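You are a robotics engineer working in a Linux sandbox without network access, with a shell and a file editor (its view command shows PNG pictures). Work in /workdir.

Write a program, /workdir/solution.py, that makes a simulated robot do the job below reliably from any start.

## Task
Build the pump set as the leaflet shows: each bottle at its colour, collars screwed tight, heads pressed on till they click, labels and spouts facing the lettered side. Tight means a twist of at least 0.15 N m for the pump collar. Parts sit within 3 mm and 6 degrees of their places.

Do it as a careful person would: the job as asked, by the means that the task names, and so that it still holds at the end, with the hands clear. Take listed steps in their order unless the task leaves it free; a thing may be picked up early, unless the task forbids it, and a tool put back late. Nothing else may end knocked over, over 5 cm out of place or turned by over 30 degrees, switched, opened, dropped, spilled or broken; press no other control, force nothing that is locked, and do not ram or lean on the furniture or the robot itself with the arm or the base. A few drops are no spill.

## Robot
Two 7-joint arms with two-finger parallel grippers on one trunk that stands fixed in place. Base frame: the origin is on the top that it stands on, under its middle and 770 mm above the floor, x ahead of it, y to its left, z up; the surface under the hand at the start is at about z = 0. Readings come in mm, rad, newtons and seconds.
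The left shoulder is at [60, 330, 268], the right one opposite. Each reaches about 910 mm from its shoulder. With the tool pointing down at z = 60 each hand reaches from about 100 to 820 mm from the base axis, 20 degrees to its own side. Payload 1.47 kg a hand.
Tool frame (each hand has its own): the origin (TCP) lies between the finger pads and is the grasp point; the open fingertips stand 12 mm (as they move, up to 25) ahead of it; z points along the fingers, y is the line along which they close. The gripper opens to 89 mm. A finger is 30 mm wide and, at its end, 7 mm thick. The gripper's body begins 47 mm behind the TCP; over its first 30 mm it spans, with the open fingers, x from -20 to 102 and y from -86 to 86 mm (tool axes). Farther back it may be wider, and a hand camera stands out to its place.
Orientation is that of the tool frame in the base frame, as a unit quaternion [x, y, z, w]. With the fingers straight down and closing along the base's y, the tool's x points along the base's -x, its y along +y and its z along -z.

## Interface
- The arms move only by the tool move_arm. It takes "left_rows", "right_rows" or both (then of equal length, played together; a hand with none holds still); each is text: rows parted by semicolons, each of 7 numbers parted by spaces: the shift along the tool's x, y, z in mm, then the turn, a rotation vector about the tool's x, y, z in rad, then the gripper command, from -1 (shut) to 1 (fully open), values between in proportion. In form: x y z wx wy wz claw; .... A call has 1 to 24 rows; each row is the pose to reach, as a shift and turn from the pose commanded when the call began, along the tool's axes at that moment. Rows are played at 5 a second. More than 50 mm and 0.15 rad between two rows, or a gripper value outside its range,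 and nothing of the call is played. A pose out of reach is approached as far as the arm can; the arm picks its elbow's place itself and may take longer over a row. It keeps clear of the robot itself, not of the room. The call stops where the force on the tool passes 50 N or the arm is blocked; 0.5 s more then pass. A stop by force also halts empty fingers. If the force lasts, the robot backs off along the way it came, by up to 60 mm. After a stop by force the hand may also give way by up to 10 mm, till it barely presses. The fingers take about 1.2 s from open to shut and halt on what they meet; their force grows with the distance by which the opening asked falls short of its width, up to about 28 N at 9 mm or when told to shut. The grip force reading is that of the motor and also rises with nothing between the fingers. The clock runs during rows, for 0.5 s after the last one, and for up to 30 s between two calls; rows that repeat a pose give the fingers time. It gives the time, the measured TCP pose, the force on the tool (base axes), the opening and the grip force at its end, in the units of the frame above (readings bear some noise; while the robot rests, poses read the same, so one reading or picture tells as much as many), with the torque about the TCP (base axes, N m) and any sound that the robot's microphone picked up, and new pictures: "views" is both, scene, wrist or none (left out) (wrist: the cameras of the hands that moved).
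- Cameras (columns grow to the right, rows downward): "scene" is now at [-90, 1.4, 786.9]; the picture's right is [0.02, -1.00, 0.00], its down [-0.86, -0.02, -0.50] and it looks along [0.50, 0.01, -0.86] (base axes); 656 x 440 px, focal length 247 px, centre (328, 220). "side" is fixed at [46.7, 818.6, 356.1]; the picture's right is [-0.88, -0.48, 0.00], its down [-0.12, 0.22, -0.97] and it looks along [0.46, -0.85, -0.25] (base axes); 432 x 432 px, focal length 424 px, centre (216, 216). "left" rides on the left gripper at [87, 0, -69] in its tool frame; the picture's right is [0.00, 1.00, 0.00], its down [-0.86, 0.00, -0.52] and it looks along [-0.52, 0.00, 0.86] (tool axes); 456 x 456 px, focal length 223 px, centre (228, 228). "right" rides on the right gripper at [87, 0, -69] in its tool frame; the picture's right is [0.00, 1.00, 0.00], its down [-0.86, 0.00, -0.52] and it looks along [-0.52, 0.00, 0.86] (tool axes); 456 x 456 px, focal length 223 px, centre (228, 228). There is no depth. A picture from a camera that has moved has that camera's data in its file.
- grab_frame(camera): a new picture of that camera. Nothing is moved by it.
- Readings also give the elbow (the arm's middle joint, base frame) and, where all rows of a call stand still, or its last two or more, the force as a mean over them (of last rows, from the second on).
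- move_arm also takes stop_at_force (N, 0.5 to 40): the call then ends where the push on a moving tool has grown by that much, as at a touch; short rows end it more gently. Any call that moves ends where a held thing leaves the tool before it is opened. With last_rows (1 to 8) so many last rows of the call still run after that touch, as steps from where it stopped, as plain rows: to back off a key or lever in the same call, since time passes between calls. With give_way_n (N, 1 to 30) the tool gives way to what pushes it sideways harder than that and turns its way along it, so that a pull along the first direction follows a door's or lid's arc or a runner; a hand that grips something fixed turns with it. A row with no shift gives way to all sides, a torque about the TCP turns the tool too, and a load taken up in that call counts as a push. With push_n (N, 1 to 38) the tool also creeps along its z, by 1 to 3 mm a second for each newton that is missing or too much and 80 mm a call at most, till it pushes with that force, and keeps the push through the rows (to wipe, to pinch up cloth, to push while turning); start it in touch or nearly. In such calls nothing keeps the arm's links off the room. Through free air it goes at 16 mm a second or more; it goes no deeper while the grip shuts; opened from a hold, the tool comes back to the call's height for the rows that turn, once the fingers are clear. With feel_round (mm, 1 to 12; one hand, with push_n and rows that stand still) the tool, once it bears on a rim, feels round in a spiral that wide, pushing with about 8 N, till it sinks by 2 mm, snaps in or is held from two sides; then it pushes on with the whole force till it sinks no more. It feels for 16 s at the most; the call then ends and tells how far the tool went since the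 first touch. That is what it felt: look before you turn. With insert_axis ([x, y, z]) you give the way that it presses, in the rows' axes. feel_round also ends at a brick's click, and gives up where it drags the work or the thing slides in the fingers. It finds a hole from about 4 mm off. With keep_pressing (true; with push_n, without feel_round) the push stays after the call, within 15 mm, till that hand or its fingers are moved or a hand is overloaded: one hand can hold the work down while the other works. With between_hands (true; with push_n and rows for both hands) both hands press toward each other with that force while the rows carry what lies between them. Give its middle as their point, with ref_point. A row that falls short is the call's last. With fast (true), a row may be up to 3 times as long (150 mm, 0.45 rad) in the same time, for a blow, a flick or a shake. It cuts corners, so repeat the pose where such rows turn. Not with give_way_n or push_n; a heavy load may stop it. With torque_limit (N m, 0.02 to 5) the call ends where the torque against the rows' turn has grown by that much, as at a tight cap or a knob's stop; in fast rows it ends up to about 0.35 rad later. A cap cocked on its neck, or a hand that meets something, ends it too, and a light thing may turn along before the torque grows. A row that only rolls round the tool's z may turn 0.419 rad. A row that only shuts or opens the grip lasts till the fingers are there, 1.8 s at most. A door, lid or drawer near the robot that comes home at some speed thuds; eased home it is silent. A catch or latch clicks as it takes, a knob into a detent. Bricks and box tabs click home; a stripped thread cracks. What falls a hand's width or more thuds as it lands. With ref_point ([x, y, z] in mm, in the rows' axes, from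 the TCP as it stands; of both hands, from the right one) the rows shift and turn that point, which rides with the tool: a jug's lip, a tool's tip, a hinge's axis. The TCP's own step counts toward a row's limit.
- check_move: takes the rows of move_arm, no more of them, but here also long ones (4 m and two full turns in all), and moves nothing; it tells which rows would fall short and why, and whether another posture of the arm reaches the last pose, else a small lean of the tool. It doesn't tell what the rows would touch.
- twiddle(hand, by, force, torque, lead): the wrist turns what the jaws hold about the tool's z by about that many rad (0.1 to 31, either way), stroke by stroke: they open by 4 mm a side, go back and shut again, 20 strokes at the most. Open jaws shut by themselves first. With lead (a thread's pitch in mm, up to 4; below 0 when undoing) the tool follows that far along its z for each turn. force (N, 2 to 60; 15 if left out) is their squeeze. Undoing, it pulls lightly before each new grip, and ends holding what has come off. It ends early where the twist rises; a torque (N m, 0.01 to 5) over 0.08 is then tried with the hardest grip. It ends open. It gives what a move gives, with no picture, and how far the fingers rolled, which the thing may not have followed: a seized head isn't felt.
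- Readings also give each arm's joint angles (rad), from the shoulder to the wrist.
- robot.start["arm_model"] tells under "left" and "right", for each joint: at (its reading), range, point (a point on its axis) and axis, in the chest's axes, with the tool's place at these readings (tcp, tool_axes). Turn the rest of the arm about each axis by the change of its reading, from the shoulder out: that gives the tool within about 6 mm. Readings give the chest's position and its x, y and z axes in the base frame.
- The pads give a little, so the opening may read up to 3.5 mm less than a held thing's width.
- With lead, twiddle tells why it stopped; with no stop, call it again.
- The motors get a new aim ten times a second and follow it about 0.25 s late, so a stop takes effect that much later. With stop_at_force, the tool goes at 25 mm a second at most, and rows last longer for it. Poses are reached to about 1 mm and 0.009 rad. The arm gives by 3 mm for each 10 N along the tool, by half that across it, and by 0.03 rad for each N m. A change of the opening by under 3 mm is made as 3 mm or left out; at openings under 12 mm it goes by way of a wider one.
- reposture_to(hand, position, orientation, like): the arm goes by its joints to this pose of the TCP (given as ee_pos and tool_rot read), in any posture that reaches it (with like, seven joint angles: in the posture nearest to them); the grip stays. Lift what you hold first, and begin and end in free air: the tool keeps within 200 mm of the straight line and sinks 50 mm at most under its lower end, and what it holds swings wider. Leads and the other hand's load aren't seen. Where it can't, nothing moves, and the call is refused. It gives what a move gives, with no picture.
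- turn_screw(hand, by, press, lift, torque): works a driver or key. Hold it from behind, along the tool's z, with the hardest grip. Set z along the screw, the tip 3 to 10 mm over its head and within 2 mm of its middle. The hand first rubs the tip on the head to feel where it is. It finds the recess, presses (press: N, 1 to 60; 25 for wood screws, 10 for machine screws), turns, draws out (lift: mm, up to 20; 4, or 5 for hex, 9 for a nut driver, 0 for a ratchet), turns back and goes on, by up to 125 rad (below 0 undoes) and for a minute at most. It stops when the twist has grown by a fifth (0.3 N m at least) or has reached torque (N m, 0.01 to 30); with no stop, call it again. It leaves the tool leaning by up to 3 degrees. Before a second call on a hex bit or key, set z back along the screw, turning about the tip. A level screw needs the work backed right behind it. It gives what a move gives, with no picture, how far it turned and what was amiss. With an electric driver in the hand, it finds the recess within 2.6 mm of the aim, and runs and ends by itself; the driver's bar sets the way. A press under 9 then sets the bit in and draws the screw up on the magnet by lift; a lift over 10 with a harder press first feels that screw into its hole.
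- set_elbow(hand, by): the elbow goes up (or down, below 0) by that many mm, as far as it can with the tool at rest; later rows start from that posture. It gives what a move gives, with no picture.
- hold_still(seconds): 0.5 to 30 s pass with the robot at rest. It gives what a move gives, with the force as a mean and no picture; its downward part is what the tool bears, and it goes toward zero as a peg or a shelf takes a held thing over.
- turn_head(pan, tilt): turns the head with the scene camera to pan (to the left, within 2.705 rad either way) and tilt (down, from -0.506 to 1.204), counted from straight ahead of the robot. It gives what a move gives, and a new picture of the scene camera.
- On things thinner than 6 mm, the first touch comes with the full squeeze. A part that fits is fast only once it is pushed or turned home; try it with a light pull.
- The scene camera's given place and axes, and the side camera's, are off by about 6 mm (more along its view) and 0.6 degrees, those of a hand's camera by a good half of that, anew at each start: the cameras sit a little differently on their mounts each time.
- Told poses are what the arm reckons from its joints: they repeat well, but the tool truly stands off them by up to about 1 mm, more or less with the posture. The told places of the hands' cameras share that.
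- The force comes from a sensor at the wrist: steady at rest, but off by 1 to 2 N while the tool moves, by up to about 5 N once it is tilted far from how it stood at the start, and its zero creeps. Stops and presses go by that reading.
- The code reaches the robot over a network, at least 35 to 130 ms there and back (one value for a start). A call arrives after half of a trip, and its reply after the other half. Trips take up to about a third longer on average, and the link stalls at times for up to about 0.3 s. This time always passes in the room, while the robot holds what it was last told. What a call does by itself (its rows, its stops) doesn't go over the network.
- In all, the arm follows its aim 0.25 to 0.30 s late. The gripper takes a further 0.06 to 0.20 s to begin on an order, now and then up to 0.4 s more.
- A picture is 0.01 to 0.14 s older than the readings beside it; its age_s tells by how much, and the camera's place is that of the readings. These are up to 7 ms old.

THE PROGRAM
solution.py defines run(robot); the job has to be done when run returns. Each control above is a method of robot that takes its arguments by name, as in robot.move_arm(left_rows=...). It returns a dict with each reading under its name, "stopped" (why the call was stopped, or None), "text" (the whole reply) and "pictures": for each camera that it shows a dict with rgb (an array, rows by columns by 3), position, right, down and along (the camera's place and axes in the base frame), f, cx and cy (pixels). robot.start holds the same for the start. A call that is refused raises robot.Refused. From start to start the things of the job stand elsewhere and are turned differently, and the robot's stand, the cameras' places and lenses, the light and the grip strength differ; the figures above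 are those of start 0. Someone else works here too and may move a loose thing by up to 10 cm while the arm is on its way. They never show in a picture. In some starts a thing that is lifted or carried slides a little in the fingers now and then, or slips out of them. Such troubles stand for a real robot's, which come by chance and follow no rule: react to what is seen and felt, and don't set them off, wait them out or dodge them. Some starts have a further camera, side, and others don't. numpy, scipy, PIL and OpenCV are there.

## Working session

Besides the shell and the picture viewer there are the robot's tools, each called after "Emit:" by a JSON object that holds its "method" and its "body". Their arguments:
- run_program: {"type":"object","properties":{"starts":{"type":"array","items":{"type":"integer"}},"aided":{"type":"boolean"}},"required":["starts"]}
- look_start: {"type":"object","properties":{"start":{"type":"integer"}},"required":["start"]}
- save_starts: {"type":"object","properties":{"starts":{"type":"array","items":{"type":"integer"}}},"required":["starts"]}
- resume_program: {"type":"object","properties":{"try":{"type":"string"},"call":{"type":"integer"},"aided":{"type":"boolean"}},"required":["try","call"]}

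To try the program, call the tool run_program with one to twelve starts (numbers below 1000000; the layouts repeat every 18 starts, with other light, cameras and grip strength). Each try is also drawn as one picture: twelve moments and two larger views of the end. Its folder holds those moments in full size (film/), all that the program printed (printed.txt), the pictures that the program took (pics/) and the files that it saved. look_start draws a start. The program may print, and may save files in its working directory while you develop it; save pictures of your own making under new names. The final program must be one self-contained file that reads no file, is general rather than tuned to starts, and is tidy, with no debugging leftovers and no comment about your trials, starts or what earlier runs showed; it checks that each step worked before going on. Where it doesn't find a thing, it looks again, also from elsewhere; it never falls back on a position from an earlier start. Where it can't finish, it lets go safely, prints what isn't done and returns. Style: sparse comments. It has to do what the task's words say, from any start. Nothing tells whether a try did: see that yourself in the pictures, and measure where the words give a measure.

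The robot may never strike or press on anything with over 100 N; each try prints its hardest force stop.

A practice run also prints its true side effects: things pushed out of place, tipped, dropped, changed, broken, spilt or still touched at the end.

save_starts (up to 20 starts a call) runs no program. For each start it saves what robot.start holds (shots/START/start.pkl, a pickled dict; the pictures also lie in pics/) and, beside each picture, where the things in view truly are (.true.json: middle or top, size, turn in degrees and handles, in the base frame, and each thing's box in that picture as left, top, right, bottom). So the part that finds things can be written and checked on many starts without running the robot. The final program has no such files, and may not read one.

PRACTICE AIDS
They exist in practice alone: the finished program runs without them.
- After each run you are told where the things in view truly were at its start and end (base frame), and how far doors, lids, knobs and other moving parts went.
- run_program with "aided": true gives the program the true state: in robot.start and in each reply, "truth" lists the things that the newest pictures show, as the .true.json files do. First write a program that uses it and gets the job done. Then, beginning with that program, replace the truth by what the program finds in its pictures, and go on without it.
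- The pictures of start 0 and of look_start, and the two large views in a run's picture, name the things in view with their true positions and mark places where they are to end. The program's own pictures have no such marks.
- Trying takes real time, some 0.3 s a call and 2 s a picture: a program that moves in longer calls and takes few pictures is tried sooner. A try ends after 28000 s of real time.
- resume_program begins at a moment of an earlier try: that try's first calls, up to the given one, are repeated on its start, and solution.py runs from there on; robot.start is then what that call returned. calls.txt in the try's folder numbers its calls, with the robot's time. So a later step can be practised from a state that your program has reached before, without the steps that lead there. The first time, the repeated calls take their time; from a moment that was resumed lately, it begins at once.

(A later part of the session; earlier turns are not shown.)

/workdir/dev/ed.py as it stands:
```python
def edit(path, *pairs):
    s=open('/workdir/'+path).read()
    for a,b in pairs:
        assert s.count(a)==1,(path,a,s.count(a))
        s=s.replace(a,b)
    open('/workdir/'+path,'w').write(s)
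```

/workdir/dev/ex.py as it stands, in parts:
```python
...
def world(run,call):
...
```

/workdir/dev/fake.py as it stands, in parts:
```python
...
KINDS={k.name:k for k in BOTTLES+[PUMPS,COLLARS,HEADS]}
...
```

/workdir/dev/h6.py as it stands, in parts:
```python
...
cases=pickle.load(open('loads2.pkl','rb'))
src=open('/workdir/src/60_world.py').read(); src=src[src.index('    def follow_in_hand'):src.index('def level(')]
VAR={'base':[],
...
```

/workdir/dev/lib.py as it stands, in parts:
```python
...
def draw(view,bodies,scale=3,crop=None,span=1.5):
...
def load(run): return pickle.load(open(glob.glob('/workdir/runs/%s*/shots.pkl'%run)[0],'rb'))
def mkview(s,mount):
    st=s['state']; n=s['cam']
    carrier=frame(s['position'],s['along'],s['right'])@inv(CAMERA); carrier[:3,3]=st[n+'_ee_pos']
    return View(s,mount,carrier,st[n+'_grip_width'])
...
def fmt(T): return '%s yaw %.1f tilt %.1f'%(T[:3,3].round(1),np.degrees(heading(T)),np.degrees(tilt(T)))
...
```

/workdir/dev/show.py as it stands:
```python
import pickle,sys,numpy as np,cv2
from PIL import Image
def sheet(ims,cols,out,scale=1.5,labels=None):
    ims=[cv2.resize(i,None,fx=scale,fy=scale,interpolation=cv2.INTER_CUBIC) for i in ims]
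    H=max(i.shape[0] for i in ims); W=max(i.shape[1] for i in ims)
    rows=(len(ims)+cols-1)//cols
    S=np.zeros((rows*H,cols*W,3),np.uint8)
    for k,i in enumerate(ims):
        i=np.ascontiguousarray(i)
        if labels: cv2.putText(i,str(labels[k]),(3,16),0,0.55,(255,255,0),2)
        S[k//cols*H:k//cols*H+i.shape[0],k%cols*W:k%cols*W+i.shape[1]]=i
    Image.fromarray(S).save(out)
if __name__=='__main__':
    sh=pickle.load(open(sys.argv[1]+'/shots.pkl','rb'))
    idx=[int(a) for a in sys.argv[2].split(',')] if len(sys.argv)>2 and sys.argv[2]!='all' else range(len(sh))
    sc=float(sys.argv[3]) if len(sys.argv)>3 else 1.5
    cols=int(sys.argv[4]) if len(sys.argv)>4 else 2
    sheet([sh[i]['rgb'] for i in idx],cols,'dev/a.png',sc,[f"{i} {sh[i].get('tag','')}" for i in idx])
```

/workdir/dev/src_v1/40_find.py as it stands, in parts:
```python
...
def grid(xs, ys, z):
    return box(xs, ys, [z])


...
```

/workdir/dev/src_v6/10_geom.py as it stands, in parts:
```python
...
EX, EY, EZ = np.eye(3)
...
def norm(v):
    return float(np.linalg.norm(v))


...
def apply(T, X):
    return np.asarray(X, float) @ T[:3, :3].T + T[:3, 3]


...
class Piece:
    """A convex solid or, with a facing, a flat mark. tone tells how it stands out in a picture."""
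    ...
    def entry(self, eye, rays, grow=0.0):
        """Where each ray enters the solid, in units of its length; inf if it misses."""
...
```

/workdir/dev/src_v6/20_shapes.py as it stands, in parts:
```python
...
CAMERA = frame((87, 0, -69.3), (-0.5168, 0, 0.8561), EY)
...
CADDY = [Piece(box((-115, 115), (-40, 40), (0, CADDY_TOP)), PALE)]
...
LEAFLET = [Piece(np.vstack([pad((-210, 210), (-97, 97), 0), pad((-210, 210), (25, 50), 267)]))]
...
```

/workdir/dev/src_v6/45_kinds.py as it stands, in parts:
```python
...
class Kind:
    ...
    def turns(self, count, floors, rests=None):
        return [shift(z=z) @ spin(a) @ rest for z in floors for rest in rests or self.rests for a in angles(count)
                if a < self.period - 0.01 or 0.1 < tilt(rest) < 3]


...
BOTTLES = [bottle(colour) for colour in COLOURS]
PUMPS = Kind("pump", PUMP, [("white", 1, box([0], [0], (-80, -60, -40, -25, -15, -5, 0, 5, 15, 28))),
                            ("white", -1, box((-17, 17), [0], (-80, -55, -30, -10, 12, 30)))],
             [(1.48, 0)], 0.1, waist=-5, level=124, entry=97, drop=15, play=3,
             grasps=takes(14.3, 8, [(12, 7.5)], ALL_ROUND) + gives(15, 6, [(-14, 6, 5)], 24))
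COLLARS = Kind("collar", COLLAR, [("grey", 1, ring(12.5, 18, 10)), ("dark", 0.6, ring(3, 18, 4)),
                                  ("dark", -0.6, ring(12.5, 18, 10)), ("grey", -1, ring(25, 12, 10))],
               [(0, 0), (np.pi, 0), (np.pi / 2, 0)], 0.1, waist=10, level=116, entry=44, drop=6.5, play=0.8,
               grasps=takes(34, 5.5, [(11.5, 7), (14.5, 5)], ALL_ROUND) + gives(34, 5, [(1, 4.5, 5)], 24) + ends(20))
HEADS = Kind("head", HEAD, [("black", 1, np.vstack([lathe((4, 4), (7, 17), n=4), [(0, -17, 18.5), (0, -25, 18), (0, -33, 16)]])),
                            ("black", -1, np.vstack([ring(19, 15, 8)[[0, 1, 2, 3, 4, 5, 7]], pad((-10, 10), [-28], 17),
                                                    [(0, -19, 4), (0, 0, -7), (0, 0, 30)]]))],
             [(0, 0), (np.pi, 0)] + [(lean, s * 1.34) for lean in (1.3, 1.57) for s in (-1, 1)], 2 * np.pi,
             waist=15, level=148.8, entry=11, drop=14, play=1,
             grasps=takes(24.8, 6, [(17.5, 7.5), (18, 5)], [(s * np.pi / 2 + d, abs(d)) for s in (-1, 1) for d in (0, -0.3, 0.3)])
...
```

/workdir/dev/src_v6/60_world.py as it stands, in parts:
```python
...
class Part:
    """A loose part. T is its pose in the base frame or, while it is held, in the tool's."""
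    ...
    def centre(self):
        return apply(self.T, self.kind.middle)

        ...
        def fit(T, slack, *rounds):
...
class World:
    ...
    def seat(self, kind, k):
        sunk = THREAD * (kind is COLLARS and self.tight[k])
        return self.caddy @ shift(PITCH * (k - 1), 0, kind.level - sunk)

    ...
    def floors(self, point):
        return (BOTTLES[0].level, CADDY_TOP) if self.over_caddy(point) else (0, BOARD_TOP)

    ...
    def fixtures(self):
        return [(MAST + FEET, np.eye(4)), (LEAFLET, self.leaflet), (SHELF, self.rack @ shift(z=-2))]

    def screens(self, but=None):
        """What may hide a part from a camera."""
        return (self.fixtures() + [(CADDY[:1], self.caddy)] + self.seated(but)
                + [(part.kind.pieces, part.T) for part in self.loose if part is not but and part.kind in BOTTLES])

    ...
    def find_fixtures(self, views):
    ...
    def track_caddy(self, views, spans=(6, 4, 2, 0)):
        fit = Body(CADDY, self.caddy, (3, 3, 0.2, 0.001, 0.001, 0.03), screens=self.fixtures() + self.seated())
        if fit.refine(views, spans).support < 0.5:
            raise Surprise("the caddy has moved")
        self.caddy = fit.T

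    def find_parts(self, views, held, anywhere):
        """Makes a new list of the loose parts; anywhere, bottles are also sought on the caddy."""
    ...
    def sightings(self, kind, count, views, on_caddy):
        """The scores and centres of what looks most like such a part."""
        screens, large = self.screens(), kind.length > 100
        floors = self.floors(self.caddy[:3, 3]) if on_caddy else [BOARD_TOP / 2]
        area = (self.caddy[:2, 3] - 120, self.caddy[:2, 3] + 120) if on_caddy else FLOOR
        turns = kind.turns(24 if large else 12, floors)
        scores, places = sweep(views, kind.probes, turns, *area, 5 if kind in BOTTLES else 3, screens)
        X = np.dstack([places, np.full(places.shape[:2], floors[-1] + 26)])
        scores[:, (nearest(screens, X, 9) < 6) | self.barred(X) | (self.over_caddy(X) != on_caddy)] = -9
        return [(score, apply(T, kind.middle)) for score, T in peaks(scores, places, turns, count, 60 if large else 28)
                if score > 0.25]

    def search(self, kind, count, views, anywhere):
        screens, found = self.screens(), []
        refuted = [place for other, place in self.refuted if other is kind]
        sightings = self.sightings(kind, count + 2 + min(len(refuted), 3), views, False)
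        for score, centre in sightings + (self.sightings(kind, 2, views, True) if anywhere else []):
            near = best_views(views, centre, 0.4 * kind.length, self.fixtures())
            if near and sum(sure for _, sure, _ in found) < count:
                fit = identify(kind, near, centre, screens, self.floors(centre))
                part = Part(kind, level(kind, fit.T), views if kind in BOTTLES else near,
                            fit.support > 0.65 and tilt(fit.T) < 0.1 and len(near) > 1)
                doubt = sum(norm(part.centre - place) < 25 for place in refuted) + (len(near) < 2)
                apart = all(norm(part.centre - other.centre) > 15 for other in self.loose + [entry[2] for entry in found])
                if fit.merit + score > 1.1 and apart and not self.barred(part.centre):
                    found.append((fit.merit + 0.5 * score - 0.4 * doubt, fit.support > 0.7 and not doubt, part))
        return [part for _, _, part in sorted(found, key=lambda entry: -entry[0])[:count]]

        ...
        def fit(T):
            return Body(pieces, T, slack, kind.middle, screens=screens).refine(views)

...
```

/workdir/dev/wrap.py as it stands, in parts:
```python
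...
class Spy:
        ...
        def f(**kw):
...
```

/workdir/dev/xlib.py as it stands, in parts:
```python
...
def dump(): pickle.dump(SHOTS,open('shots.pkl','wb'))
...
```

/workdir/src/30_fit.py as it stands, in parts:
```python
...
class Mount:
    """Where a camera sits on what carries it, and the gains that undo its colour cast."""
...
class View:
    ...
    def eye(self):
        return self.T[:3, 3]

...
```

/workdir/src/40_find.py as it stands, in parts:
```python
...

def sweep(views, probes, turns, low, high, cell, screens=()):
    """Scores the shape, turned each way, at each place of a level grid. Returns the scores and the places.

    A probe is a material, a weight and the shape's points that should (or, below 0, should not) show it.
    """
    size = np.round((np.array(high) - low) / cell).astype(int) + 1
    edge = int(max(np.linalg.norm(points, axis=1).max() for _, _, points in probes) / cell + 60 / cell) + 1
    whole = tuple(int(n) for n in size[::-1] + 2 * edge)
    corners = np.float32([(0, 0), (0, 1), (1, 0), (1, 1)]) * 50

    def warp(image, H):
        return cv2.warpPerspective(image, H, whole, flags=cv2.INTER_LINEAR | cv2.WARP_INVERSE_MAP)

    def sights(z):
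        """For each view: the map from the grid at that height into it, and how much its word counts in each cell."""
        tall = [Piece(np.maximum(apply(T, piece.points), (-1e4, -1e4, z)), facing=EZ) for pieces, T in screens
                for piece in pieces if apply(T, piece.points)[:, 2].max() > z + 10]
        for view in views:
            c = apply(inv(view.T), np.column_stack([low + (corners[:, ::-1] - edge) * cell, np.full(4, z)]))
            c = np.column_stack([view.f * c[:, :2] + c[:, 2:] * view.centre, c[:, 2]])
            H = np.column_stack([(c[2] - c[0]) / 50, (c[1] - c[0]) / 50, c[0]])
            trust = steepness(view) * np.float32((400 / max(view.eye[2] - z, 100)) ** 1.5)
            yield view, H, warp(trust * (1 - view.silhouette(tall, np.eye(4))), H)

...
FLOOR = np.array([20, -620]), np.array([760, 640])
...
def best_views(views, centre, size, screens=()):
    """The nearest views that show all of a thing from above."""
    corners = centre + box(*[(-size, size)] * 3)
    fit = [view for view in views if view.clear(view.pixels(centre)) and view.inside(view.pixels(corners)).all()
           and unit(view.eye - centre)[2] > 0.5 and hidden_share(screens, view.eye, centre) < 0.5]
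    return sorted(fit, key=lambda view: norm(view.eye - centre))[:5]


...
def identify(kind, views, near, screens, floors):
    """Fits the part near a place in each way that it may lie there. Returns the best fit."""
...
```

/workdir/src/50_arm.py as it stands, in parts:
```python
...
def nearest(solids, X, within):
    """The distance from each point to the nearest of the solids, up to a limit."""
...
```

```bash
cd /workdir; cat src/30_fit.py; cat src/10_geom.py
```

```text
# ---------------------------------------------------------------- fitting shapes to pictures

class Mount:
    """Where a camera sits on what carries it, and the gains that undo its colour cast."""

    def __init__(self, told):
        self.told, self.T = told, told.copy()
        self.gains = np.ones(3, np.float32)


class View:
    def __init__(self, picture, mount, carrier, width=None):
        self.rgb = np.ascontiguousarray(picture["rgb"], np.uint8)
        self.f, self.centre = picture["f"], np.array([picture["cx"], picture["cy"]]) - 0.5
        self.size = np.array(self.rgb.shape[1::-1])
        self.mount, self.carrier, self.width = mount, carrier, width
        self.hidden = np.zeros(self.rgb.shape[:2], np.uint8)
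        if width is not None:
            self.cover(finger_pads(width) + finger_backs(width) + PALM, carrier, 3)

    @property
    def T(self):
        return self.carrier @ self.mount.T

    @property
    def eye(self):
        return self.T[:3, 3]

    def pixels(self, X):
        c = apply(inv(self.T), X)
        return self.centre + self.f * c[..., :2] / np.maximum(c[..., 2:], 1.0)

    def rays(self, uv):
        n = (np.asarray(uv, float) - self.centre) / self.f
        return np.concatenate([n, np.ones_like(n[..., :1])], -1) @ self.T[:3, :3].T

    def scale(self, X):
        """Pixels to the mm at X."""
        return self.f / max(apply(inv(self.T), X)[2], 1.0)

    def inside(self, uv, edge=2):
        return ((uv >= edge) & (uv <= self.size - 1 - edge)).all(-1)

    def sample(self, image, uv, smooth=cv2.INTER_LINEAR):
        grid = np.asarray(uv, np.float32).reshape(-1, 1, 2)
        parts = [cv2.remap(image, grid[i:i + 30000], None, smooth, borderMode=cv2.BORDER_REPLICATE)
                 for i in range(0, len(grid), 30000)]
        return np.concatenate(parts).reshape(uv.shape[:-1] + image.shape[2:])

    def clear(self, uv):
        return self.inside(uv) & (self.sample(self.hidden, uv, cv2.INTER_NEAREST) == 0)

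    def silhouette(self, pieces, T, grow=0):
        mask = np.zeros_like(self.hidden)
        for piece in pieces:
            X = apply(T, piece.points)
            if apply(inv(self.T), X)[:, 2].max() > 5:
                hull = cv2.convexHull(np.clip(self.pixels(X), -2e4, 2e4).astype(np.float32))
                cv2.fillConvexPoly(mask, np.round(hull * 16).astype(np.int32), 1, shift=4)
        return cv2.dilate(mask, disc(grow)) if grow else mask

    def cover(self, pieces, T, grow):
        self.hidden |= self.silhouette(pieces, T, grow)


def disc(r):
    return cv2.getStructuringElement(cv2.MORPH_ELLIPSE, (2 * r + 1, 2 * r + 1))


def in_sight(screens, eye, X):
    """Which points are not hidden from the eye."""
    seen = np.ones(len(X), bool)
    centre = X.mean(0)
    spread = np.linalg.norm(X - centre, axis=1).max()
    for pieces, T in screens:
        back = inv(T)
        start, ray = apply(back, eye), back[:3, :3] @ (centre - eye)
        for piece in pieces:
            along = np.clip(np.dot(piece.middle - start, ray) / np.dot(ray, ray), 0, 1)
            if piece.facing is None and norm(start + along * ray - piece.middle) < piece.radius + spread + 1:
                seen &= piece.entry(start, (X - eye) @ T[:3, :3], 1.0) > 0.985
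    return seen


@functools.lru_cache(5)
def channels(view):
    red, green, blue = cv2.split(np.float32(view.rgb))
    return cv2.merge([red, green, blue, 255 * (red - blue) / (red + blue + 30)])


def find_edges(view, at, normal, tone, span):
    """For each outline point: how far along its normal the picture's edge lies, and how strong that is."""
    wide = max(3, int(1.2 * span))
    s = np.arange(-2 * span - wide - 1, 2 * span + wide + 1.1) / 2
    line = at[:, None] + s[None, :, None] * normal[:, None]
    side = normal[:, None, ::-1] * (1, -1)
    profile = sum(view.sample(channels(view), line + k * side, cv2.INTER_CUBIC) for k in (-1, 0, 1)) / 3
    n = len(s) - 2 * wide
    slope = sum(profile[:, wide + k:][:, :n] - profile[:, wide - k:][:, :n] for k in range(1, wide + 1)) / wide
    s = s[wide:-wide]
    strength = np.where(tone.any(1)[:, None], (slope * tone[:, None]).sum(2), np.linalg.norm(slope, axis=2) / 1.5)
    peak = (strength[:, 1:-1] >= strength[:, :-2]) & (strength[:, 1:-1] > strength[:, 2:])
    merit = np.where(peak, np.minimum(strength[:, 1:-1], 40 * span) * np.exp(-0.5 * (s[1:-1] / span) ** 2), 0)
    k, row = merit.argmax(1) + 1, np.arange(len(at))
    a, b, c = strength[row, k - 1], strength[row, k], strength[row, k + 1]
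    offset = s[k] + 0.25 * np.clip((c - a) / np.maximum(2 * b - a - c, 1e-6), -1, 1)
    return offset, np.where(merit.max(1) > 0, b, 0)


class Body:
    """A shape at a pose, which a fit may change by about slack (shift and turn) and twist (a turn about its own z).

    The pose of a held body is in the tool's frame. support is the share of its outline that lies on edges.
    """

    def __init__(self, pieces, T, slack, pivot=(0, 0, 0), held=False, screens=(), twist=0.0):
        self.pieces, self.T, self.guess, self.pivot = pieces, T.copy(), T.copy(), np.array(pivot, float)
        axis = np.append(np.zeros(3), twist * T[:3, 2])
        self.spread = np.diag(np.maximum(slack, 1e-5) ** 2) + np.outer(axis, axis)
        self.held, self.screens = held, screens
        self.support, self.count, self.merit = 0.0, 0, 0.0

    def seen_from(self, view):
        return view.carrier @ self.T if self.held else self.T

    def outline(self, view, spacing=2.5):
        """The visible edge points, with their outward normals in the picture and their tones."""
        T = self.seen_from(view)
        eye = apply(inv(T), view.eye)
        found = [(np.zeros((0, 3)), np.zeros((0, 2)), np.zeros((0, 4)))]
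        for piece in self.pieces:
            if piece.facing is not None and np.dot(unit(eye - piece.middle), piece.facing) < 0.2:
                continue
            X = apply(T, piece.points)
            if apply(inv(view.T), X)[:, 2].min() < 15:
                continue
            uv = view.pixels(X)
            order = cv2.convexHull(uv.astype(np.float32), returnPoints=False)[:, 0]
            step = uv[np.roll(order, -1)] - uv[order]
            length = np.linalg.norm(step, axis=1)
            ends = np.cumsum(length)
            along = np.arange(spacing / 2, ends[-1], spacing)
            if len(along) < 3:
                continue
            i = np.searchsorted(ends, along)
            part = (1 - (ends[i] - along) / length[i])[:, None]
            P = piece.points[order[i]] * (1 - part) + piece.points[np.roll(order, -1)[i]] * part
            normal = unit(step[i])[:, ::-1] * (1, -1)
            at = view.pixels(apply(T, P))
            keep = view.inside(at) if self.held else view.clear(at)
            if not keep.any():
                continue
            P, normal, at = P[keep], normal[keep], at[keep]
            keep = np.ones(len(P), bool)
            beside = view.rays(at + 1.5 * normal) @ T[:3, :3]
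            for other in self.pieces:
                if other is piece or other.facing is not None:
                    continue
                if piece.facing is None:
                    keep &= np.isinf(other.entry(eye, beside))
                else:
                    keep &= other.entry(eye, P - eye) > 1 - 1.5 / norm(eye)
            tone = np.zeros(4) if piece.tone is None else piece.tone
            found.append((P[keep], normal[keep], np.tile(tone, (keep.sum(), 1))))
        P, normal, tone = (np.concatenate(column) for column in zip(*found))
        keep = in_sight(self.screens, apply(self.T, eye), apply(self.T, P)) if len(P) else slice(0)
        return P[keep], normal[keep], tone[keep]

    def match(self, view, within):
        """Pairs the outline's points with edges of the picture that lie within so many mm."""
        P, normal, tone = self.outline(view)
        if not len(P):
            return []
        X = apply(self.seen_from(view), P)
        at, span = view.pixels(X), np.clip(round(2 * within * view.scale(X.mean(0))) / 2, 1.5, 14)
        offset, strength = find_edges(view, at, normal, tone, span)
        return [(view, P, normal, at + normal * offset[:, None], np.clip((strength - 6) / 20, 0, 1), span)]

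    def refine(self, views, spans=(3, 2, 1, 0), mount=None):
        """Moves the body, and the camera's mount if given, till the outline lies on the pictures' edges.

        spans tells, round by round, within how many mm the edges are sought.
        """
        loose = np.array((2, 2, 3, 0.006, 0.006, 0.006) if mount else [1e-7] * 6)
        stiffness = block_diag(np.linalg.inv(self.spread), np.diag(loose ** -2))
        for within in spans:
            matches = [match for view in views for match in self.match(view, within)]
            for _ in range(4):
                centre, moved = apply(self.T, self.pivot), inv(mount.told) @ mount.T if mount else np.eye(4)
                drift = np.concatenate([centre - apply(self.guess, self.pivot), rotvec(self.T @ inv(self.guess)),
                                        moved[:3, 3], rotvec(moved)])
                H, g, hits, self.count = stiffness.copy(), stiffness @ drift, 0, 0
                for view, P, normal, edge, weight, span in matches:
                    T = self.seen_from(view)
                    X = apply(T, P)
                    c = apply(inv(view.T), X)
                    miss = ((view.pixels(X) - edge) * normal).sum(1)
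                    pull = view.f / c[:, 2:] * np.column_stack([normal, -(normal * c[:, :2]).sum(1) / c[:, 2]])
                    own = pull @ (self.T @ inv(T) @ view.T)[:3, :3].T
                    J = np.hstack([own, np.cross((P - self.pivot) @ self.T[:3, :3].T, own), -pull, -np.cross(c, pull)])
                    w = weight / (1 + (miss / (0.5 * span - 0.3)) ** 2) ** 2
                    H += J.T @ (J * w[:, None])
                    g += J.T @ (w * miss)
                    hits += ((weight > 0.2) & (np.abs(miss) < 0.9)).sum()
                    self.count += len(P)
                step = -np.linalg.solve(H, g)
                self.T = pose(centre + step[:3], step[3:6]) @ pose(-centre) @ self.T
                self.support = hits / max(self.count, 1)
                if mount:
                    mount.T = mount.T @ pose(step[6:9], step[9:])
        return self
"""Builds the pump set: bottles into the caddy, then pumps, collars and heads.

Lengths are in mm and angles in rad; a pose is a 4x4 matrix in the base frame.
"""
import collections
import contextlib
import functools
import itertools
import re

import cv2
import numpy as np
from scipy.linalg import block_diag
from scipy.spatial import ConvexHull
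from scipy.spatial.transform import Rotation

EX, EY, EZ = np.eye(3)


# ---------------------------------------------------------------- geometry

def norm(v):
    return float(np.linalg.norm(v))


def unit(v):
    v = np.asarray(v, float)
    return v / np.maximum(np.linalg.norm(v, axis=-1, keepdims=True), 1e-12)


def pose(at=(0, 0, 0), turn=(0, 0, 0)):
    T = np.eye(4)
    T[:3, :3] = Rotation.from_rotvec(np.array(turn, float)).as_matrix()
    T[:3, 3] = at
    return T


def shift(x=0.0, y=0.0, z=0.0):
    return pose((x, y, z))


def spin(angle, axis=EZ):
    return pose(turn=angle * axis)


def frame(at, z, x):
    z = unit(z)
    x = unit(np.asarray(x, float) - z * np.dot(x, z))
    T = np.eye(4)
    T[:3] = np.column_stack([x, np.cross(z, x), z, at])
    return T


def inv(T):
    I = np.eye(4)
    I[:3, :3] = T[:3, :3].T
    I[:3, 3] = -T[:3, :3].T @ T[:3, 3]
    return I


def apply(T, X):
    return np.asarray(X, float) @ T[:3, :3].T + T[:3, 3]


def rotvec(T):
    return Rotation.from_matrix(T[..., :3, :3]).as_rotvec()


def between(a, b):
    return float(np.arccos(np.clip(np.dot(unit(a), unit(b)), -1, 1)))


def tilt(T):
    return between(T[:3, 2], EZ)


def heading(T):
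    return float(np.arctan2(T[1, 0], T[0, 0]))


def wrap(angle, period=2 * np.pi):
    return (angle + period / 2) % period - period / 2


def gap(A, B):
    return norm(A[:3, 3] - B[:3, 3])


def blend(A, B, part):
    T = A @ pose(turn=part * rotvec(inv(A) @ B))
    T[:3, 3] = A[:3, 3] + part * (B[:3, 3] - A[:3, 3])
    return T


def angles(n):
    return np.arange(n) * 2 * np.pi / n


def box(xs, ys, zs):
    return np.array(list(itertools.product(xs, ys, zs)), float)


def ring(r, z, n=32):
    a = angles(n)
    return np.column_stack([r * np.cos(a), r * np.sin(a), np.full(n, float(z))])


def lathe(*profile, n=32):
    return np.vstack([ring(r, z, n) for r, z in profile])


def pad(xs, ys, z):
    return box(xs, ys, [z])


class Piece:
    """A convex solid or, with a facing, a flat mark. tone tells how it stands out in a picture."""

    def __init__(self, points, tone=None, facing=None):
        self.points, self.tone, self.facing = np.asarray(points, float), tone, facing
        self.middle = (self.points.max(0) + self.points.min(0)) / 2
        self.radius = np.linalg.norm(self.points - self.middle, axis=1).max()
        if facing is None:
            self.planes = np.unique(ConvexHull(self.points).equations.round(4), axis=0)

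    def distance(self, X):
        return (X @ self.planes[:, :3].T + self.planes[:, 3]).max(-1)

    def entry(self, eye, rays, grow=0.0):
        """Where each ray enters the solid, in units of its length; inf if it misses."""
        slope = rays @ self.planes[:, :3].T
        slope[np.abs(slope) < 1e-9] = 1e-9
        t = (grow - self.planes[:, :3] @ eye - self.planes[:, 3]) / slope
        first = np.where(slope < 0, t, -np.inf).max(1)
        last = np.where(slope > 0, t, np.inf).min(1)
        return np.where((first < last) & (last > 0), first, np.inf)


def skin(pieces, spacing):
    """Points on the surfaces of the pieces, about so far apart."""
    found = []
    for piece in pieces:
        if piece.facing is None:
            X = piece.points
            for a, b, c in X[ConvexHull(X).simplices]:
                n = int(max(norm(a - b), norm(b - c), norm(a - c)) / spacing) + 1
                i, j = np.triu_indices(n + 1)
                found.append(a + np.outer(n - j, b - a) / n + np.outer(i, c - a) / n)
    found = np.vstack(found)
    return found[np.unique(np.round(found / spacing), axis=0, return_index=True)[1]]
```

```bash
cd /workdir/dev; cat lib.py; cat > sv2.py <<'EOF'
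# sv2.py RUN kind x,y : redo later surveys offline
from ex import *
run,kind,at=sys.argv[1],KINDS[sys.argv[2]],np.array(sys.argv[3].split(','),float)
S=pickle.load(open('../runs/%s/shots.pkl'%run,'rb'))
groups=[list(g) for k,g in itertools.groupby(S,lambda s:s['tag'].startswith('peek<survey')) if k]
print([(g[0]['call'],len(g)) for g in groups])
for g in groups[1:int(sys.argv[4])]:
    w,M=world(run,g[0]['call']); views=[mkview(s,M[s['cam']]) for s in g]; w.loose=[]
    sc=w.screens(); turns=kind.turns(12,[4])
    scores,places=sweep(views,kind.probes,turns,*FLOOR,3,sc)
    near=np.linalg.norm(places-at,axis=2)<12
    print('true score %.2f'%scores.max(0)[near].max(), [('%.2f'%s,c[:2].round().tolist()) for s,c in w.sightings(kind,8,views,False)])
    c=np.array([*at,21]); nv=best_views(views,c,0.4*kind.length,w.fixtures()); fit=identify(kind,nv,c,sc,w.floors(c))
    print('   identify sup %.2f merit %.2f'%(fit.support,fit.merit),apply(fit.T,kind.middle).round(1),fmt(fit.T))
    for s,c2 in w.sightings(kind,4,views,False):
        nv2=best_views(views,c2,0.4*kind.length,w.fixtures()); f=identify(kind,nv2,c2,sc,w.floors(c2)); print('   other %.2f sup %.2f merit %.2f'%(s,f.support,f.merit),apply(f.T,kind.middle).round(1), nearest(sc,apply(f.T,[kind.middle]),30))
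rows=[draw(v,[fit],3,130) for v in nv]
cv2.imwrite('/tmp/ex.png',np.vstack([np.hstack(rows[i:i+3]+[rows[0]*0]*(3-len(rows[i:i+3]))) for i in range(0,len(rows),3)])[...,::-1])
EOF
export OMP_NUM_THREADS=1 OPENBLAS_NUM_THREADS=1; python3 sv2.py 048_start234 collar 289,-230 4
```

```text
import glob,pickle,sys,json,time
for _f in sorted(glob.glob('/workdir/src/*.py')): exec(compile(open(_f).read(),_f,'exec'))
sys.path.insert(0,'/workdir/dev')
from show import sheet
def camT(p):
    return frame(p['position'],p['along'],p['right'])
def draw(view,bodies,scale=3,crop=None,span=1.5):
    im=cv2.resize(view.rgb.astype('u1'),None,fx=scale,fy=scale,interpolation=cv2.INTER_CUBIC)
    allp=[]
    for body in bodies:
        P,n,t=body.outline(view)
        if not len(P): continue
        at=view.pixels(apply(body.seen_from(view),P)); o,s=find_edges(view,at,n,t,span); allp.append(at)
        for a,oo,ss in zip(at,o,s):
            cv2.circle(im,tuple(np.round(((a+.5)*scale-.5)*16).astype(int)),14,(0,255,0) if ss>10 and abs(oo)<.9 else (255,0,255),-1,cv2.LINE_AA,4)
    if crop is not None:
        c=np.vstack(allp).mean(0) if allp else view.centre
        M=np.float32([[1,0,crop*scale/2-c[0]*scale],[0,1,crop*scale/2-c[1]*scale]]).round()
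        im=cv2.warpAffine(im,M,(int(crop*scale),)*2)
    return im
def load(run): return pickle.load(open(glob.glob('/workdir/runs/%s*/shots.pkl'%run)[0],'rb'))
def mkview(s,mount):
    st=s['state']; n=s['cam']
    carrier=frame(s['position'],s['along'],s['right'])@inv(CAMERA); carrier[:3,3]=st[n+'_ee_pos']
    return View(s,mount,carrier,st[n+'_grip_width'])
def truthT(t):
    off={'pump caddy':(0,0,20),'pump collar':(0,0,10),'pump head':(0,-13.5,11.2),'dip tube pump':(0,0,-31),'pump parts rack':(0,0,56),'leaflet':(0,0,133),'bottle board':(0,0,4)}.get(t['name'],(0,0,56))
    return pose(t['centre'],(0,0,np.radians(t['yaw'])))@pose(-np.array(off,float))
def tget(s,n): return [truthT(t) for t in s['truth'] if t['name']==n]
def fmt(T): return '%s yaw %.1f tilt %.1f'%(T[:3,3].round(1),np.degrees(heading(T)),np.degrees(tilt(T)))
np.set_printoptions(suppress=True,linewidth=160)
RUNS=sorted(glob.glob('/workdir/runs/01[56]_start*'),key=lambda r:int(r.split('start')[1]))
def loadrun(r): return pickle.load(open(r+'/shots.pkl','rb')),pickle.load(open(r+'/known.pkl','rb'))
[(5, 8), (348, 8), (399, 8), (449, 8), (499, 8), (549, 8), (604, 8), (654, 8), (706, 8), (756, 8), (806, 8), (844, 8), (894, 8), (944, 8)]
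true score 0.39 [('0.54', [248.0, 22.0]), ('0.53', [260.0, -110.0]), ('0.51', [266.0, -14.0]), ('0.49', [518.0, 25.0]), ('0.48', [650.0, 418.0]), ('0.48', [257.0, 61.0]), ('0.46', [290.0, 79.0]), ('0.45', [326.0, 97.0])]
   identify sup 0.57 merit 1.10 [ 288.2 -230.6   25.9] [ 297.9 -228.3   25.6] yaw -76.7 tilt 88.2
   other 0.54 sup 0.20 merit 0.61 [250.8  33.6  18.2] [0.9996238]
   other 0.53 sup 0.43 merit 0.72 [ 259.3 -111.8   12.3] [30.]
   other 0.51 sup 0.78 merit 1.34 [283.2  -7.9  22.4] [-8.60312043]
   other 0.49 sup 0.43 merit 0.95 [538.4  19.3  15.4] [-1.82513805]
true score 0.36 [('0.57', [518.0, 28.0]), ('0.53', [260.0, -113.0]), ('0.51', [251.0, 16.0]), ('0.51', [263.0, 64.0]), ('0.51', [320.0, 94.0]), ('0.50', [269.0, -17.0]), ('0.47', [350.0, 109.0]), ('0.44', [377.0, 124.0])]
   identify sup 0.61 merit 1.14 [ 289.7 -230.4   25.1] [ 280.  -232.6   25. ] yaw 103.1 tilt 89.5
   other 0.57 sup 0.48 merit 1.08 [539.5  21.1  11.1] [-4.10573705]
   other 0.53 sup 0.48 merit 0.76 [ 258.3 -111.7   11.4] [30.]
   other 0.51 sup 0.65 merit 1.15 [268.5  21.3  19. ] [-8.98877929]
   other 0.51 sup 0.24 merit 0.72 [260.7  46.8  25.6] [-5.62129265]
true score 0.40 [('0.55', [518.0, 28.0]), ('0.51', [263.0, 64.0]), ('0.50', [260.0, -113.0]), ('0.49', [314.0, 91.0]), ('0.49', [245.0, 28.0]), ('0.48', [263.0, -5.0]), ('0.45', [359.0, 115.0]), ('0.44', [389.0, 130.0])]
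   identify sup 0.64 merit 1.20 [ 288.6 -229.7   25.8] [ 278.8 -231.7   26.4] yaw 101.3 tilt 93.4
   other 0.55 sup 0.36 merit 0.95 [539.2  24.7  14.6] [-1.46973043]
   other 0.51 sup 0.70 merit 1.27 [260.4  36.2  16.9] [-8.70271017]
   other 0.50 sup 0.44 merit 0.72 [ 258.3 -111.8   12.2] [30.]
   other 0.49 sup 0.23 merit 0.55 [313.8  82.4  25.3] [1.47470194]
```

View /tmp/ex.png

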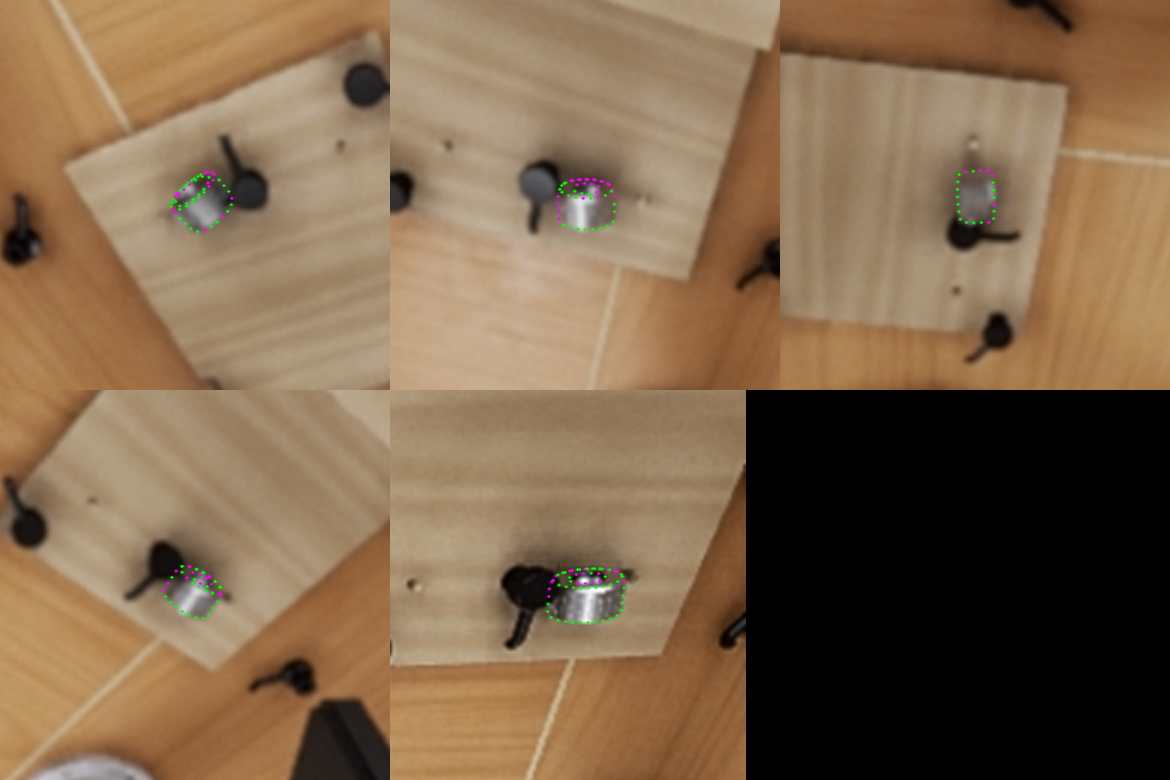

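```bash
cd /workdir; ls runs/*/snaps.pkl | wc -l; df -h /workdir | tail -1; for r in runs/*/snaps.pkl; do d=${r%/snaps.pkl}; n=$(grep -c "^survey" $d/log.txt); [ $n -gt 1 ] && echo -n "${d#runs/}:$n "; done; echo; cat dev/snap.py; python3 - <<'EOF'
import pickle
S=pickle.load(open('/workdir/runs/035_start'+__import__('glob').glob('/workdir/runs/035_start*')[0].split('start')[1]+'/shots.pkl','rb'))
print(S[3]['truth'][:3], S[3]['tag'])
EOF
```

```text
84
/dev/vda        252G   11G   71G  14% /
017_start5:2 019_start17:7 019_start2:3 023_start43:2 023_start47:3 024_start57:11 024_start60:12 024_start64:4 024_start67:10 024_start68:4 024_start69:12 031_start69:14 032_start60:10 032_start75:2 032_start78:2 033_start103:2 033_start85:2 034_start103:8 034_start90:4 034_start91:4 034_start92:16 034_start94:4 034_start95:3 035_start101:17 035_start102:3 035_start104:3 035_start92:4 035_start98:4 035_start99:6 036_start100:3 036_start101:4 036_start106:17 036_start107:2 036_start93:4 036_start97:4 037_start106:3 038_start201:13 038_start202:2 038_start204:6 046_start211:5 047_start227:2 048_start231:2 048_start234:14 048_start235:2 048_start237:2 
import pickle,sys,numpy as np
S=pickle.load(open('/workdir/runs/%s/snaps.pkl'%sys.argv[1],'rb')); n=int(sys.argv[2])
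keys=sorted(S); k=max(x for x in keys if x<=n); s=S[k]
lines=[l for l in open('/workdir/runs/%s/log.txt'%sys.argv[1]) if l.startswith('== call')]
s['step']=max(i for i,l in enumerate(lines) if int(l.split()[2])<=n)
def plain(x):
    if isinstance(x,dict): return {k:plain(v) for k,v in x.items() if k!='load'}
    if isinstance(x,(list,tuple)): return [plain(v) for v in x]
    if isinstance(x,(np.ndarray,np.generic)): return x.tolist()
    return x
print('SNAP =',repr(plain(s)))
[{'name': 'pump caddy', 'centre': [351.0, 2.0, 20.0], 'size': [230.0, 80.0, 40.0], 'yaw': -179.0, 'tilt': 0, 'foot_top_z': [0.0, 40.0]}, {'name': 'teal pump bottle', 'centre': [367.0, 290.0, 64.0], 'size': [48.0, 48.0, 112.0], 'yaw': -82.0, 'tilt': 0, 'foot_top_z': [8.0, 120.0]}, {'name': 'dip tube pump', 'centre': [465.0, -160.0, 81.0], 'size': [24.0, 24.0, 134.0], 'yaw': -101.0, 'tilt': 0, 'foot_top_z': [14.0, 148.0]}] peek<survey
```

```bash
cd /workdir/dev; mkdir -p sv; cat > mksv.py <<'EOF'
# collect mid-job surveys with truth
from ex import *
import os
MAN={'048_start234':[('pump collar',[289,-230,25]),('pump head',[281,-199,19]),('pump head',[267,-100,19]),('pump head',[264,-353,11])]}
n=0
for f in sorted(glob.glob('../runs/0[234]*/snaps.pkl')):
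    run=f.split('/')[2]
    if run<'024': continue
    S=pickle.load(open('../runs/%s/shots.pkl'%run,'rb')); SN=pickle.load(open(f,'rb'))
    groups=[list(g) for k,g in itertools.groupby(S,lambda s:s['tag'].startswith('peek<survey')) if k]; seen={}
    for g in groups:
        if g[0]['call']<30 or len(g)<5: continue
        if run in MAN: truth=[dict(name=a,centre=b,tilt=0) for a,b in MAN[run]]
        elif g[0]['truth']: truth=list({(t['name'],tuple(np.round(np.array(t['centre'])/4))):t for s in g for t in s['truth']}.values())
        else: continue
        key=tuple(sorted((t['name'],tuple(np.round(np.array(t['centre'])/10))) for t in truth if 'pump' in t['name'] and t['centre'][2]<170)); seen[key]=seen.get(key,0)+1
        if seen[key]>(6 if run in MAN else 2): continue
        s=SN[max(k for k in SN if k<=g[0]['call'])]
        if s['caddy'] is None: s=SN[min(k for k in SN if k>0)] if len(SN)>1 else None
        if s is None: continue
        pickle.dump(dict(run=run,snap=s,shots=[{k:v for k,v in x.items() if k!='truth'} for x in g],truth=truth,manual=run in MAN),open('sv/%s_%04d.pkl'%(run,g[0]['call']),'wb')); n+=1
print(n)
EOF
python3 mksv.py
cat > reg2.py <<'EOF'
# regression on mid-job surveys
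from lib import *
KINDS={k.name:k for k in BOTTLES+[PUMPS,COLLARS,HEADS]}
NAMES={'pump':'dip tube pump','collar':'pump collar','head':'pump head'}
def setup2(f):
    d=pickle.load(open(f,'rb')); sn=d['snap']; M={}
    for n,a in sn['arms'].items(): M[n]=Mount(CAMERA); M[n].T,M[n].gains=a['mount'],a['gains']
    views=[mkview(s,M[s['cam']]) for s in d['shots']]; w=World(); w.stacks=[[KINDS[n] for n in x] for x in sn['stacks']]; w.tight=sn['tight']
    w.leaflet,w.fence=sn['leaflet'],sn['fence']; w.find_fixtures(views); w.track_caddy(views,(10,6,4,2,0))
    loose=[]; held=[]
    for k in KINDS.values():
        for t in d['truth']:
            if t['name']!=NAMES.get(k.name,k.tint+' pump bottle'): continue
            c=np.array(t['centre'],float)
            if any(norm(c-o)<6 for kk,o,_ in loose+held if kk is k): continue
            at=[i for i in range(3) if norm(apply(w.seat(k,i),(k.points.min(0)+k.points.max(0))/2)-c)<(16 if k is HEADS else 8)]
            if at:
                if k not in w.stacks[at[0]]: w.stacks[at[0]].append(k)
            elif c[2]>170: held.append((k,c,t))
            else: loose.append((k,c,t))
    return w,views,loose,[Part(k,np.eye(4),[],True) for k in {k for k,_,_ in held}]
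if __name__=='__main__':
  for f in sorted(glob.glob('sv/%s*.pkl'%(sys.argv[2] if len(sys.argv)>2 else '')))[int(sys.argv[1])::2]:
    try: w,views,loose,held=setup2(f)
    except Setback as e: print(f,e); continue
    t0=time.process_time(); w.find_parts(views,held,True); out=[]
    cs=[(p,apply(p.T,(p.kind.points.min(0)+p.kind.points.max(0))/2)) for p in w.loose]
    for k,c,t in loose:
        if not any(p.kind is k and norm(c-x)<(20 if k.length>100 else 12) for p,x in cs): out.append('MISS %s %s t%d'%(k.name,c.round().astype(int).tolist(),t['tilt']))
    for p,x in cs:
        if not any(p.kind is k and norm(c-x)<(20 if k.length>100 else 12) for k,c,t in loose): out.append('GHOST%s %s %s'%('!' if p.sure else '',p.kind.name,x.round().astype(int).tolist()))
    print(f[3:-4],len(loose),'%.0fs'%(time.process_time()-t0),'; '.join(out),flush=True)
EOF
export OMP_NUM_THREADS=1 OPENBLAS_NUM_THREADS=1; cp -r ../src src_v7; (python3 reg2.py 0 > r2a0.txt 2>&1 &  python3 reg2.py 1 > r2a1.txt 2>&1; wait); sort r2a0.txt r2a1.txt > r2_before.txt; cat r2_before.txt
```

```text
92
Still running in the background as job /tmp/bash_jobs.1000/b69d5b326177 (pid 6336).
```

```bash
cd /workdir/dev; cat r2_before.txt | cut -c1-230
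```

```text
024_start57_0169 10 11s MISS teal bottle [236, 206, 60] t15
024_start57_0247 8 13s 
024_start57_0289 8 13s 
024_start60_0183 10 10s MISS purple bottle [200, -60, 56] t0
024_start60_0302 6 12s 
024_start60_0419 4 31s 
024_start60_0511 4 10s 
024_start64_0143 8 11s 
024_start64_0185 8 12s 
024_start64_0262 7 12s 
024_start67_0111 11 23s 
024_start67_0150 11 17s 
024_start68_0091 10 22s 
024_start68_0250 10 11s MISS teal bottle [440, -89, 56] t0
024_start68_0368 6 13s 
024_start69_0206 9 11s 
024_start69_0249 9 12s 
024_start69_0494 4 35s 
024_start69_0588 4 14s 
031_start69_0058 6 21s MISS orange bottle [526, 85, 24] t90; MISS pump [404, 230, 10] t83; MISS collar [187, -474, 10] t180; GHOST collar [451, 93, 24]
031_start69_0096 6 19s MISS orange bottle [526, 85, 24] t90; MISS pump [404, 230, 10] t83; MISS collar [187, -474, 10] t180; MISS head [339, -203, 19] t0; GHOST collar [407, 245, 19]; GHOST head [661, 99, 16]
032_start60_0608 4 1s MISS orange bottle [334, -59, 96] t0; MISS pump [334, -59, 121] t0; MISS collar [334, -59, 148] t0; MISS head [382, -50, 30] t74
032_start60_0646 4 1s MISS orange bottle [334, -59, 96] t0; MISS pump [334, -59, 121] t0; MISS collar [334, -59, 148] t0; MISS head [382, -50, 30] t74
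032_start75_0387 2 5s 
032_start78_0388 2 7s 
033_start103_0221 6 13s 
033_start85_0438 2 6s 
034_start103_0226 6 13s 
034_start103_0265 6 13s 
034_start103_0398 6 17s 
034_start103_0561 4 11s 
034_start103_0644 4 13s 
034_start90_0103 11 21s 
034_start90_0288 9 13s 
034_start90_0432 5 12s 
034_start91_0242 5 12s 
034_start91_0312 4 13s 
034_start91_0497 1 5s 
034_start92_0083 11 17s 
034_start92_0308 5 21s 
034_start92_0418 4 22s 
034_start92_0457 4 19s 
034_start94_0099 11 21s 
034_start94_0224 8 14s 
034_start94_0293 6 14s 
034_start95_0118 10 20s 
034_start95_0326 6 14s 
035_start101_0119 10 15s 
035_start101_0196 10 15s 
035_start101_0267 10 17s 
035_start101_0575 3 11s 
035_start101_0765 1 5s 
035_start101_0826 1 5s 
035_start102_0289 3 10s 
035_start102_0405 2 8s 
035_start104_0080 11 18s 
035_start104_0132 11 20s 
035_start92_0083 11 19s 
035_start92_0270 6 15s 
035_start92_0558 1 5s 
035_start98_0133 9 11s 
035_start98_0177 9 13s 
035_start99_0076 12 26s MISS teal bottle [230, 474, 56] t0; MISS collar [405, -396, 18] t0; GHOST collar [269, -113, 22]
035_start99_0116 12 19s MISS teal bottle [230, 474, 56] t0
035_start99_0231 10 16s 
035_start99_0313 10 16s 
035_start99_0477 7 13s 
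036_start100_0259 4 13s 
036_start100_0460 1 5s 
036_start101_0077 12 20s MISS teal bottle [387, 340, 64] t0
036_start101_0221 8 14s 
036_start101_0467 2 8s 
036_start106_0112 10 17s 
036_start106_0161 11 21s 
036_start106_0214 11 20s 
036_start106_0419 5 39s MISS collar [477, -189, 18] t0; MISS head [298, -46, 19] t0; GHOST collar [296, -40, 24]
036_start106_0491 5 21s 
036_start107_0366 3 11s 
036_start93_0129 9 11s 
036_start93_0235 7 16s 
036_start93_0475 3 11s 
036_start97_0076 12 18s MISS teal bottle [448, 466, 24] t90
036_start97_0233 11 20s 
036_start97_0365 9 14s 
037_start106_0157 4 13s 
037_start106_0224 4 14s 
048_start234_0348 4 19s MISS collar [289, -230, 25] t0; GHOST collar [268, 32, 20]
048_start234_0399 4 19s MISS collar [289, -230, 25] t0; GHOST collar [267, 45, 22]
048_start234_0449 4 24s MISS collar [289, -230, 25] t0; GHOST collar [266, 45, 24]
048_start234_0499 4 21s MISS collar [289, -230, 25] t0; GHOST collar [461, 110, 20]
048_start234_0549 4 29s MISS collar [289, -230, 25] t0; MISS head [267, -100, 19] t0; GHOST collar [255, -117, 19]
048_start234_0604 4 22s MISS collar [289, -230, 25] t0; MISS head [267, -100, 19] t0; GHOST collar [257, -112, 10]
```

```bash
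cd /workdir/dev; python3 - <<'EOF'
from ed import edit
edit('src/40_find.py',
('''def sweep(views, probes, turns, low, high, cell, screens=()):
    """Scores the shape, turned each way, at each place of a level grid. Returns the scores and the places.

    A probe is a material, a weight and the shape's points that should (or, below 0, should not) show it.
    """
''','''def sweep(views, probes, turns, low, high, cell, screens=(), decoys=()):
    """Scores the shape, turned each way, at each place of a level grid. Returns the scores and the places.

    A probe is a material, a weight and the shape's points that should (or, below 0, should not) show it.
    Decoys are known things of a like material, whose pixels don't count.
    """
'''),
('''                for piece in pieces if apply(T, piece.points)[:, 2].max() > z + 10]
''','''                for piece in pieces if apply(T, piece.points)[:, 2].max() > z + 10]
        tall += [Piece(apply(T, piece.points), facing=EZ) for pieces, T in decoys for piece in pieces]
'''))
edit('src/60_world.py',
('''        scores, places = sweep(views, kind.probes, turns, *area, 5 if kind in BOTTLES else 3, screens)
''','''        cell, decoys = (5, ()) if kind in BOTTLES else (3, [(CADDY[:1], self.caddy), (LEAFLET, self.leaflet)])
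        scores, places = sweep(views, kind.probes, turns, *area, cell, screens, decoys)
'''),
('''        sightings = self.sightings(kind, count + 2 + min(len(refuted), 3), views, False)
''','''        sightings = self.sightings(kind, count + 3 + 2 * min(len(refuted), 4), views, False)
'''),
('''                apart = all(norm(part.centre - other.centre) > 15 for other in self.loose + [entry[2] for entry in found])
''','''                apart = all(norm(part.centre - other.centre) > 15 for other in self.loose + [entry[2] for entry in found])
                apart &= kind in BOTTLES or nearest(screens, part.centre[None], 9)[0] > 2
'''))
EOF
export OMP_NUM_THREADS=1 OPENBLAS_NUM_THREADS=1; (python3 reg2.py 0 048 > r2b0.txt 2>&1 &  python3 reg2.py 1 048 > r2b1.txt 2>&1; wait); cat r2b0.txt r2b1.txt; python3 sv2.py 048_start234 collar 289,-230 4
```

```text
048_start234_0348 4 23s 
048_start234_0449 4 26s 
048_start234_0549 4 31s MISS collar [289, -230, 25] t0; MISS head [267, -100, 19] t0; GHOST collar [255, -117, 19]
048_start234_0399 4 25s 
048_start234_0499 4 24s 
048_start234_0604 4 23s MISS collar [289, -230, 25] t0; MISS head [267, -100, 19] t0; GHOST collar [257, -112, 10]
[(5, 8), (348, 8), (399, 8), (449, 8), (499, 8), (549, 8), (604, 8), (654, 8), (706, 8), (756, 8), (806, 8), (844, 8), (894, 8), (944, 8)]
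true score 0.39 [('0.53', [260.0, -110.0]), ('0.43', [278.0, -350.0]), ('0.41', [287.0, -242.0]), ('0.40', [281.0, -206.0]), ('0.34', [650.0, 418.0]), ('0.33', [551.0, 148.0]), ('0.32', [131.0, 307.0]), ('0.31', [248.0, 19.0])]
   identify sup 0.57 merit 1.10 [ 288.2 -230.6   25.9] [ 297.9 -228.3   25.6] yaw -76.7 tilt 88.2
   other 0.53 sup 0.43 merit 0.72 [ 259.3 -111.8   12.3] [30.]
   other 0.43 sup 0.44 merit 0.57 [ 269.4 -357.6    8.3] [30.]
   other 0.41 sup 0.59 merit 1.13 [ 288.5 -230.5   25.3] [30.]
   other 0.40 sup 0.57 merit 1.11 [ 288.  -230.6   25.7] [30.]
true score 0.36 [('0.53', [260.0, -113.0]), ('0.42', [353.0, 1.0]), ('0.41', [284.0, -242.0]), ('0.40', [299.0, -215.0]), ('0.36', [653.0, 418.0]), ('0.34', [314.0, -20.0]), ('0.33', [38.0, 259.0]), ('0.31', [524.0, 70.0])]
   identify sup 0.61 merit 1.14 [ 289.7 -230.4   25.1] [ 280.  -232.6   25. ] yaw 103.1 tilt 89.5
   other 0.53 sup 0.48 merit 0.76 [ 258.3 -111.7   11.4] [30.]
   other 0.42 sup 0.55 merit 1.00 [346.8  25.3  13.5] [-12.82733507]
   other 0.41 sup 0.63 merit 1.17 [ 289.6 -230.4   25.2] [30.]
   other 0.40 sup 0.53 merit 1.01 [ 284.1 -223.1   20.2] [30.]
true score 0.40 [('0.50', [260.0, -113.0]), ('0.44', [284.0, -242.0]), ('0.38', [299.0, -215.0]), ('0.35', [653.0, 418.0]), ('0.31', [128.0, 301.0]), ('0.30', [125.0, -365.0]), ('0.29', [284.0, -368.0]), ('0.29', [302.0, -185.0])]
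   identify sup 0.64 merit 1.20 [ 288.6 -229.7   25.8] [ 278.8 -231.7   26.4] yaw 101.3 tilt 93.4
   other 0.50 sup 0.44 merit 0.72 [ 258.3 -111.8   12.2] [30.]
   other 0.44 sup 0.64 merit 1.20 [ 288.7 -229.8   25.6] [30.]
   other 0.38 sup 0.63 merit 1.19 [ 288.5 -229.8   25.8] [30.]
   other 0.35 sup 0.62 merit 1.23 [648.  398.5  17.3] [-1.77277004]
```

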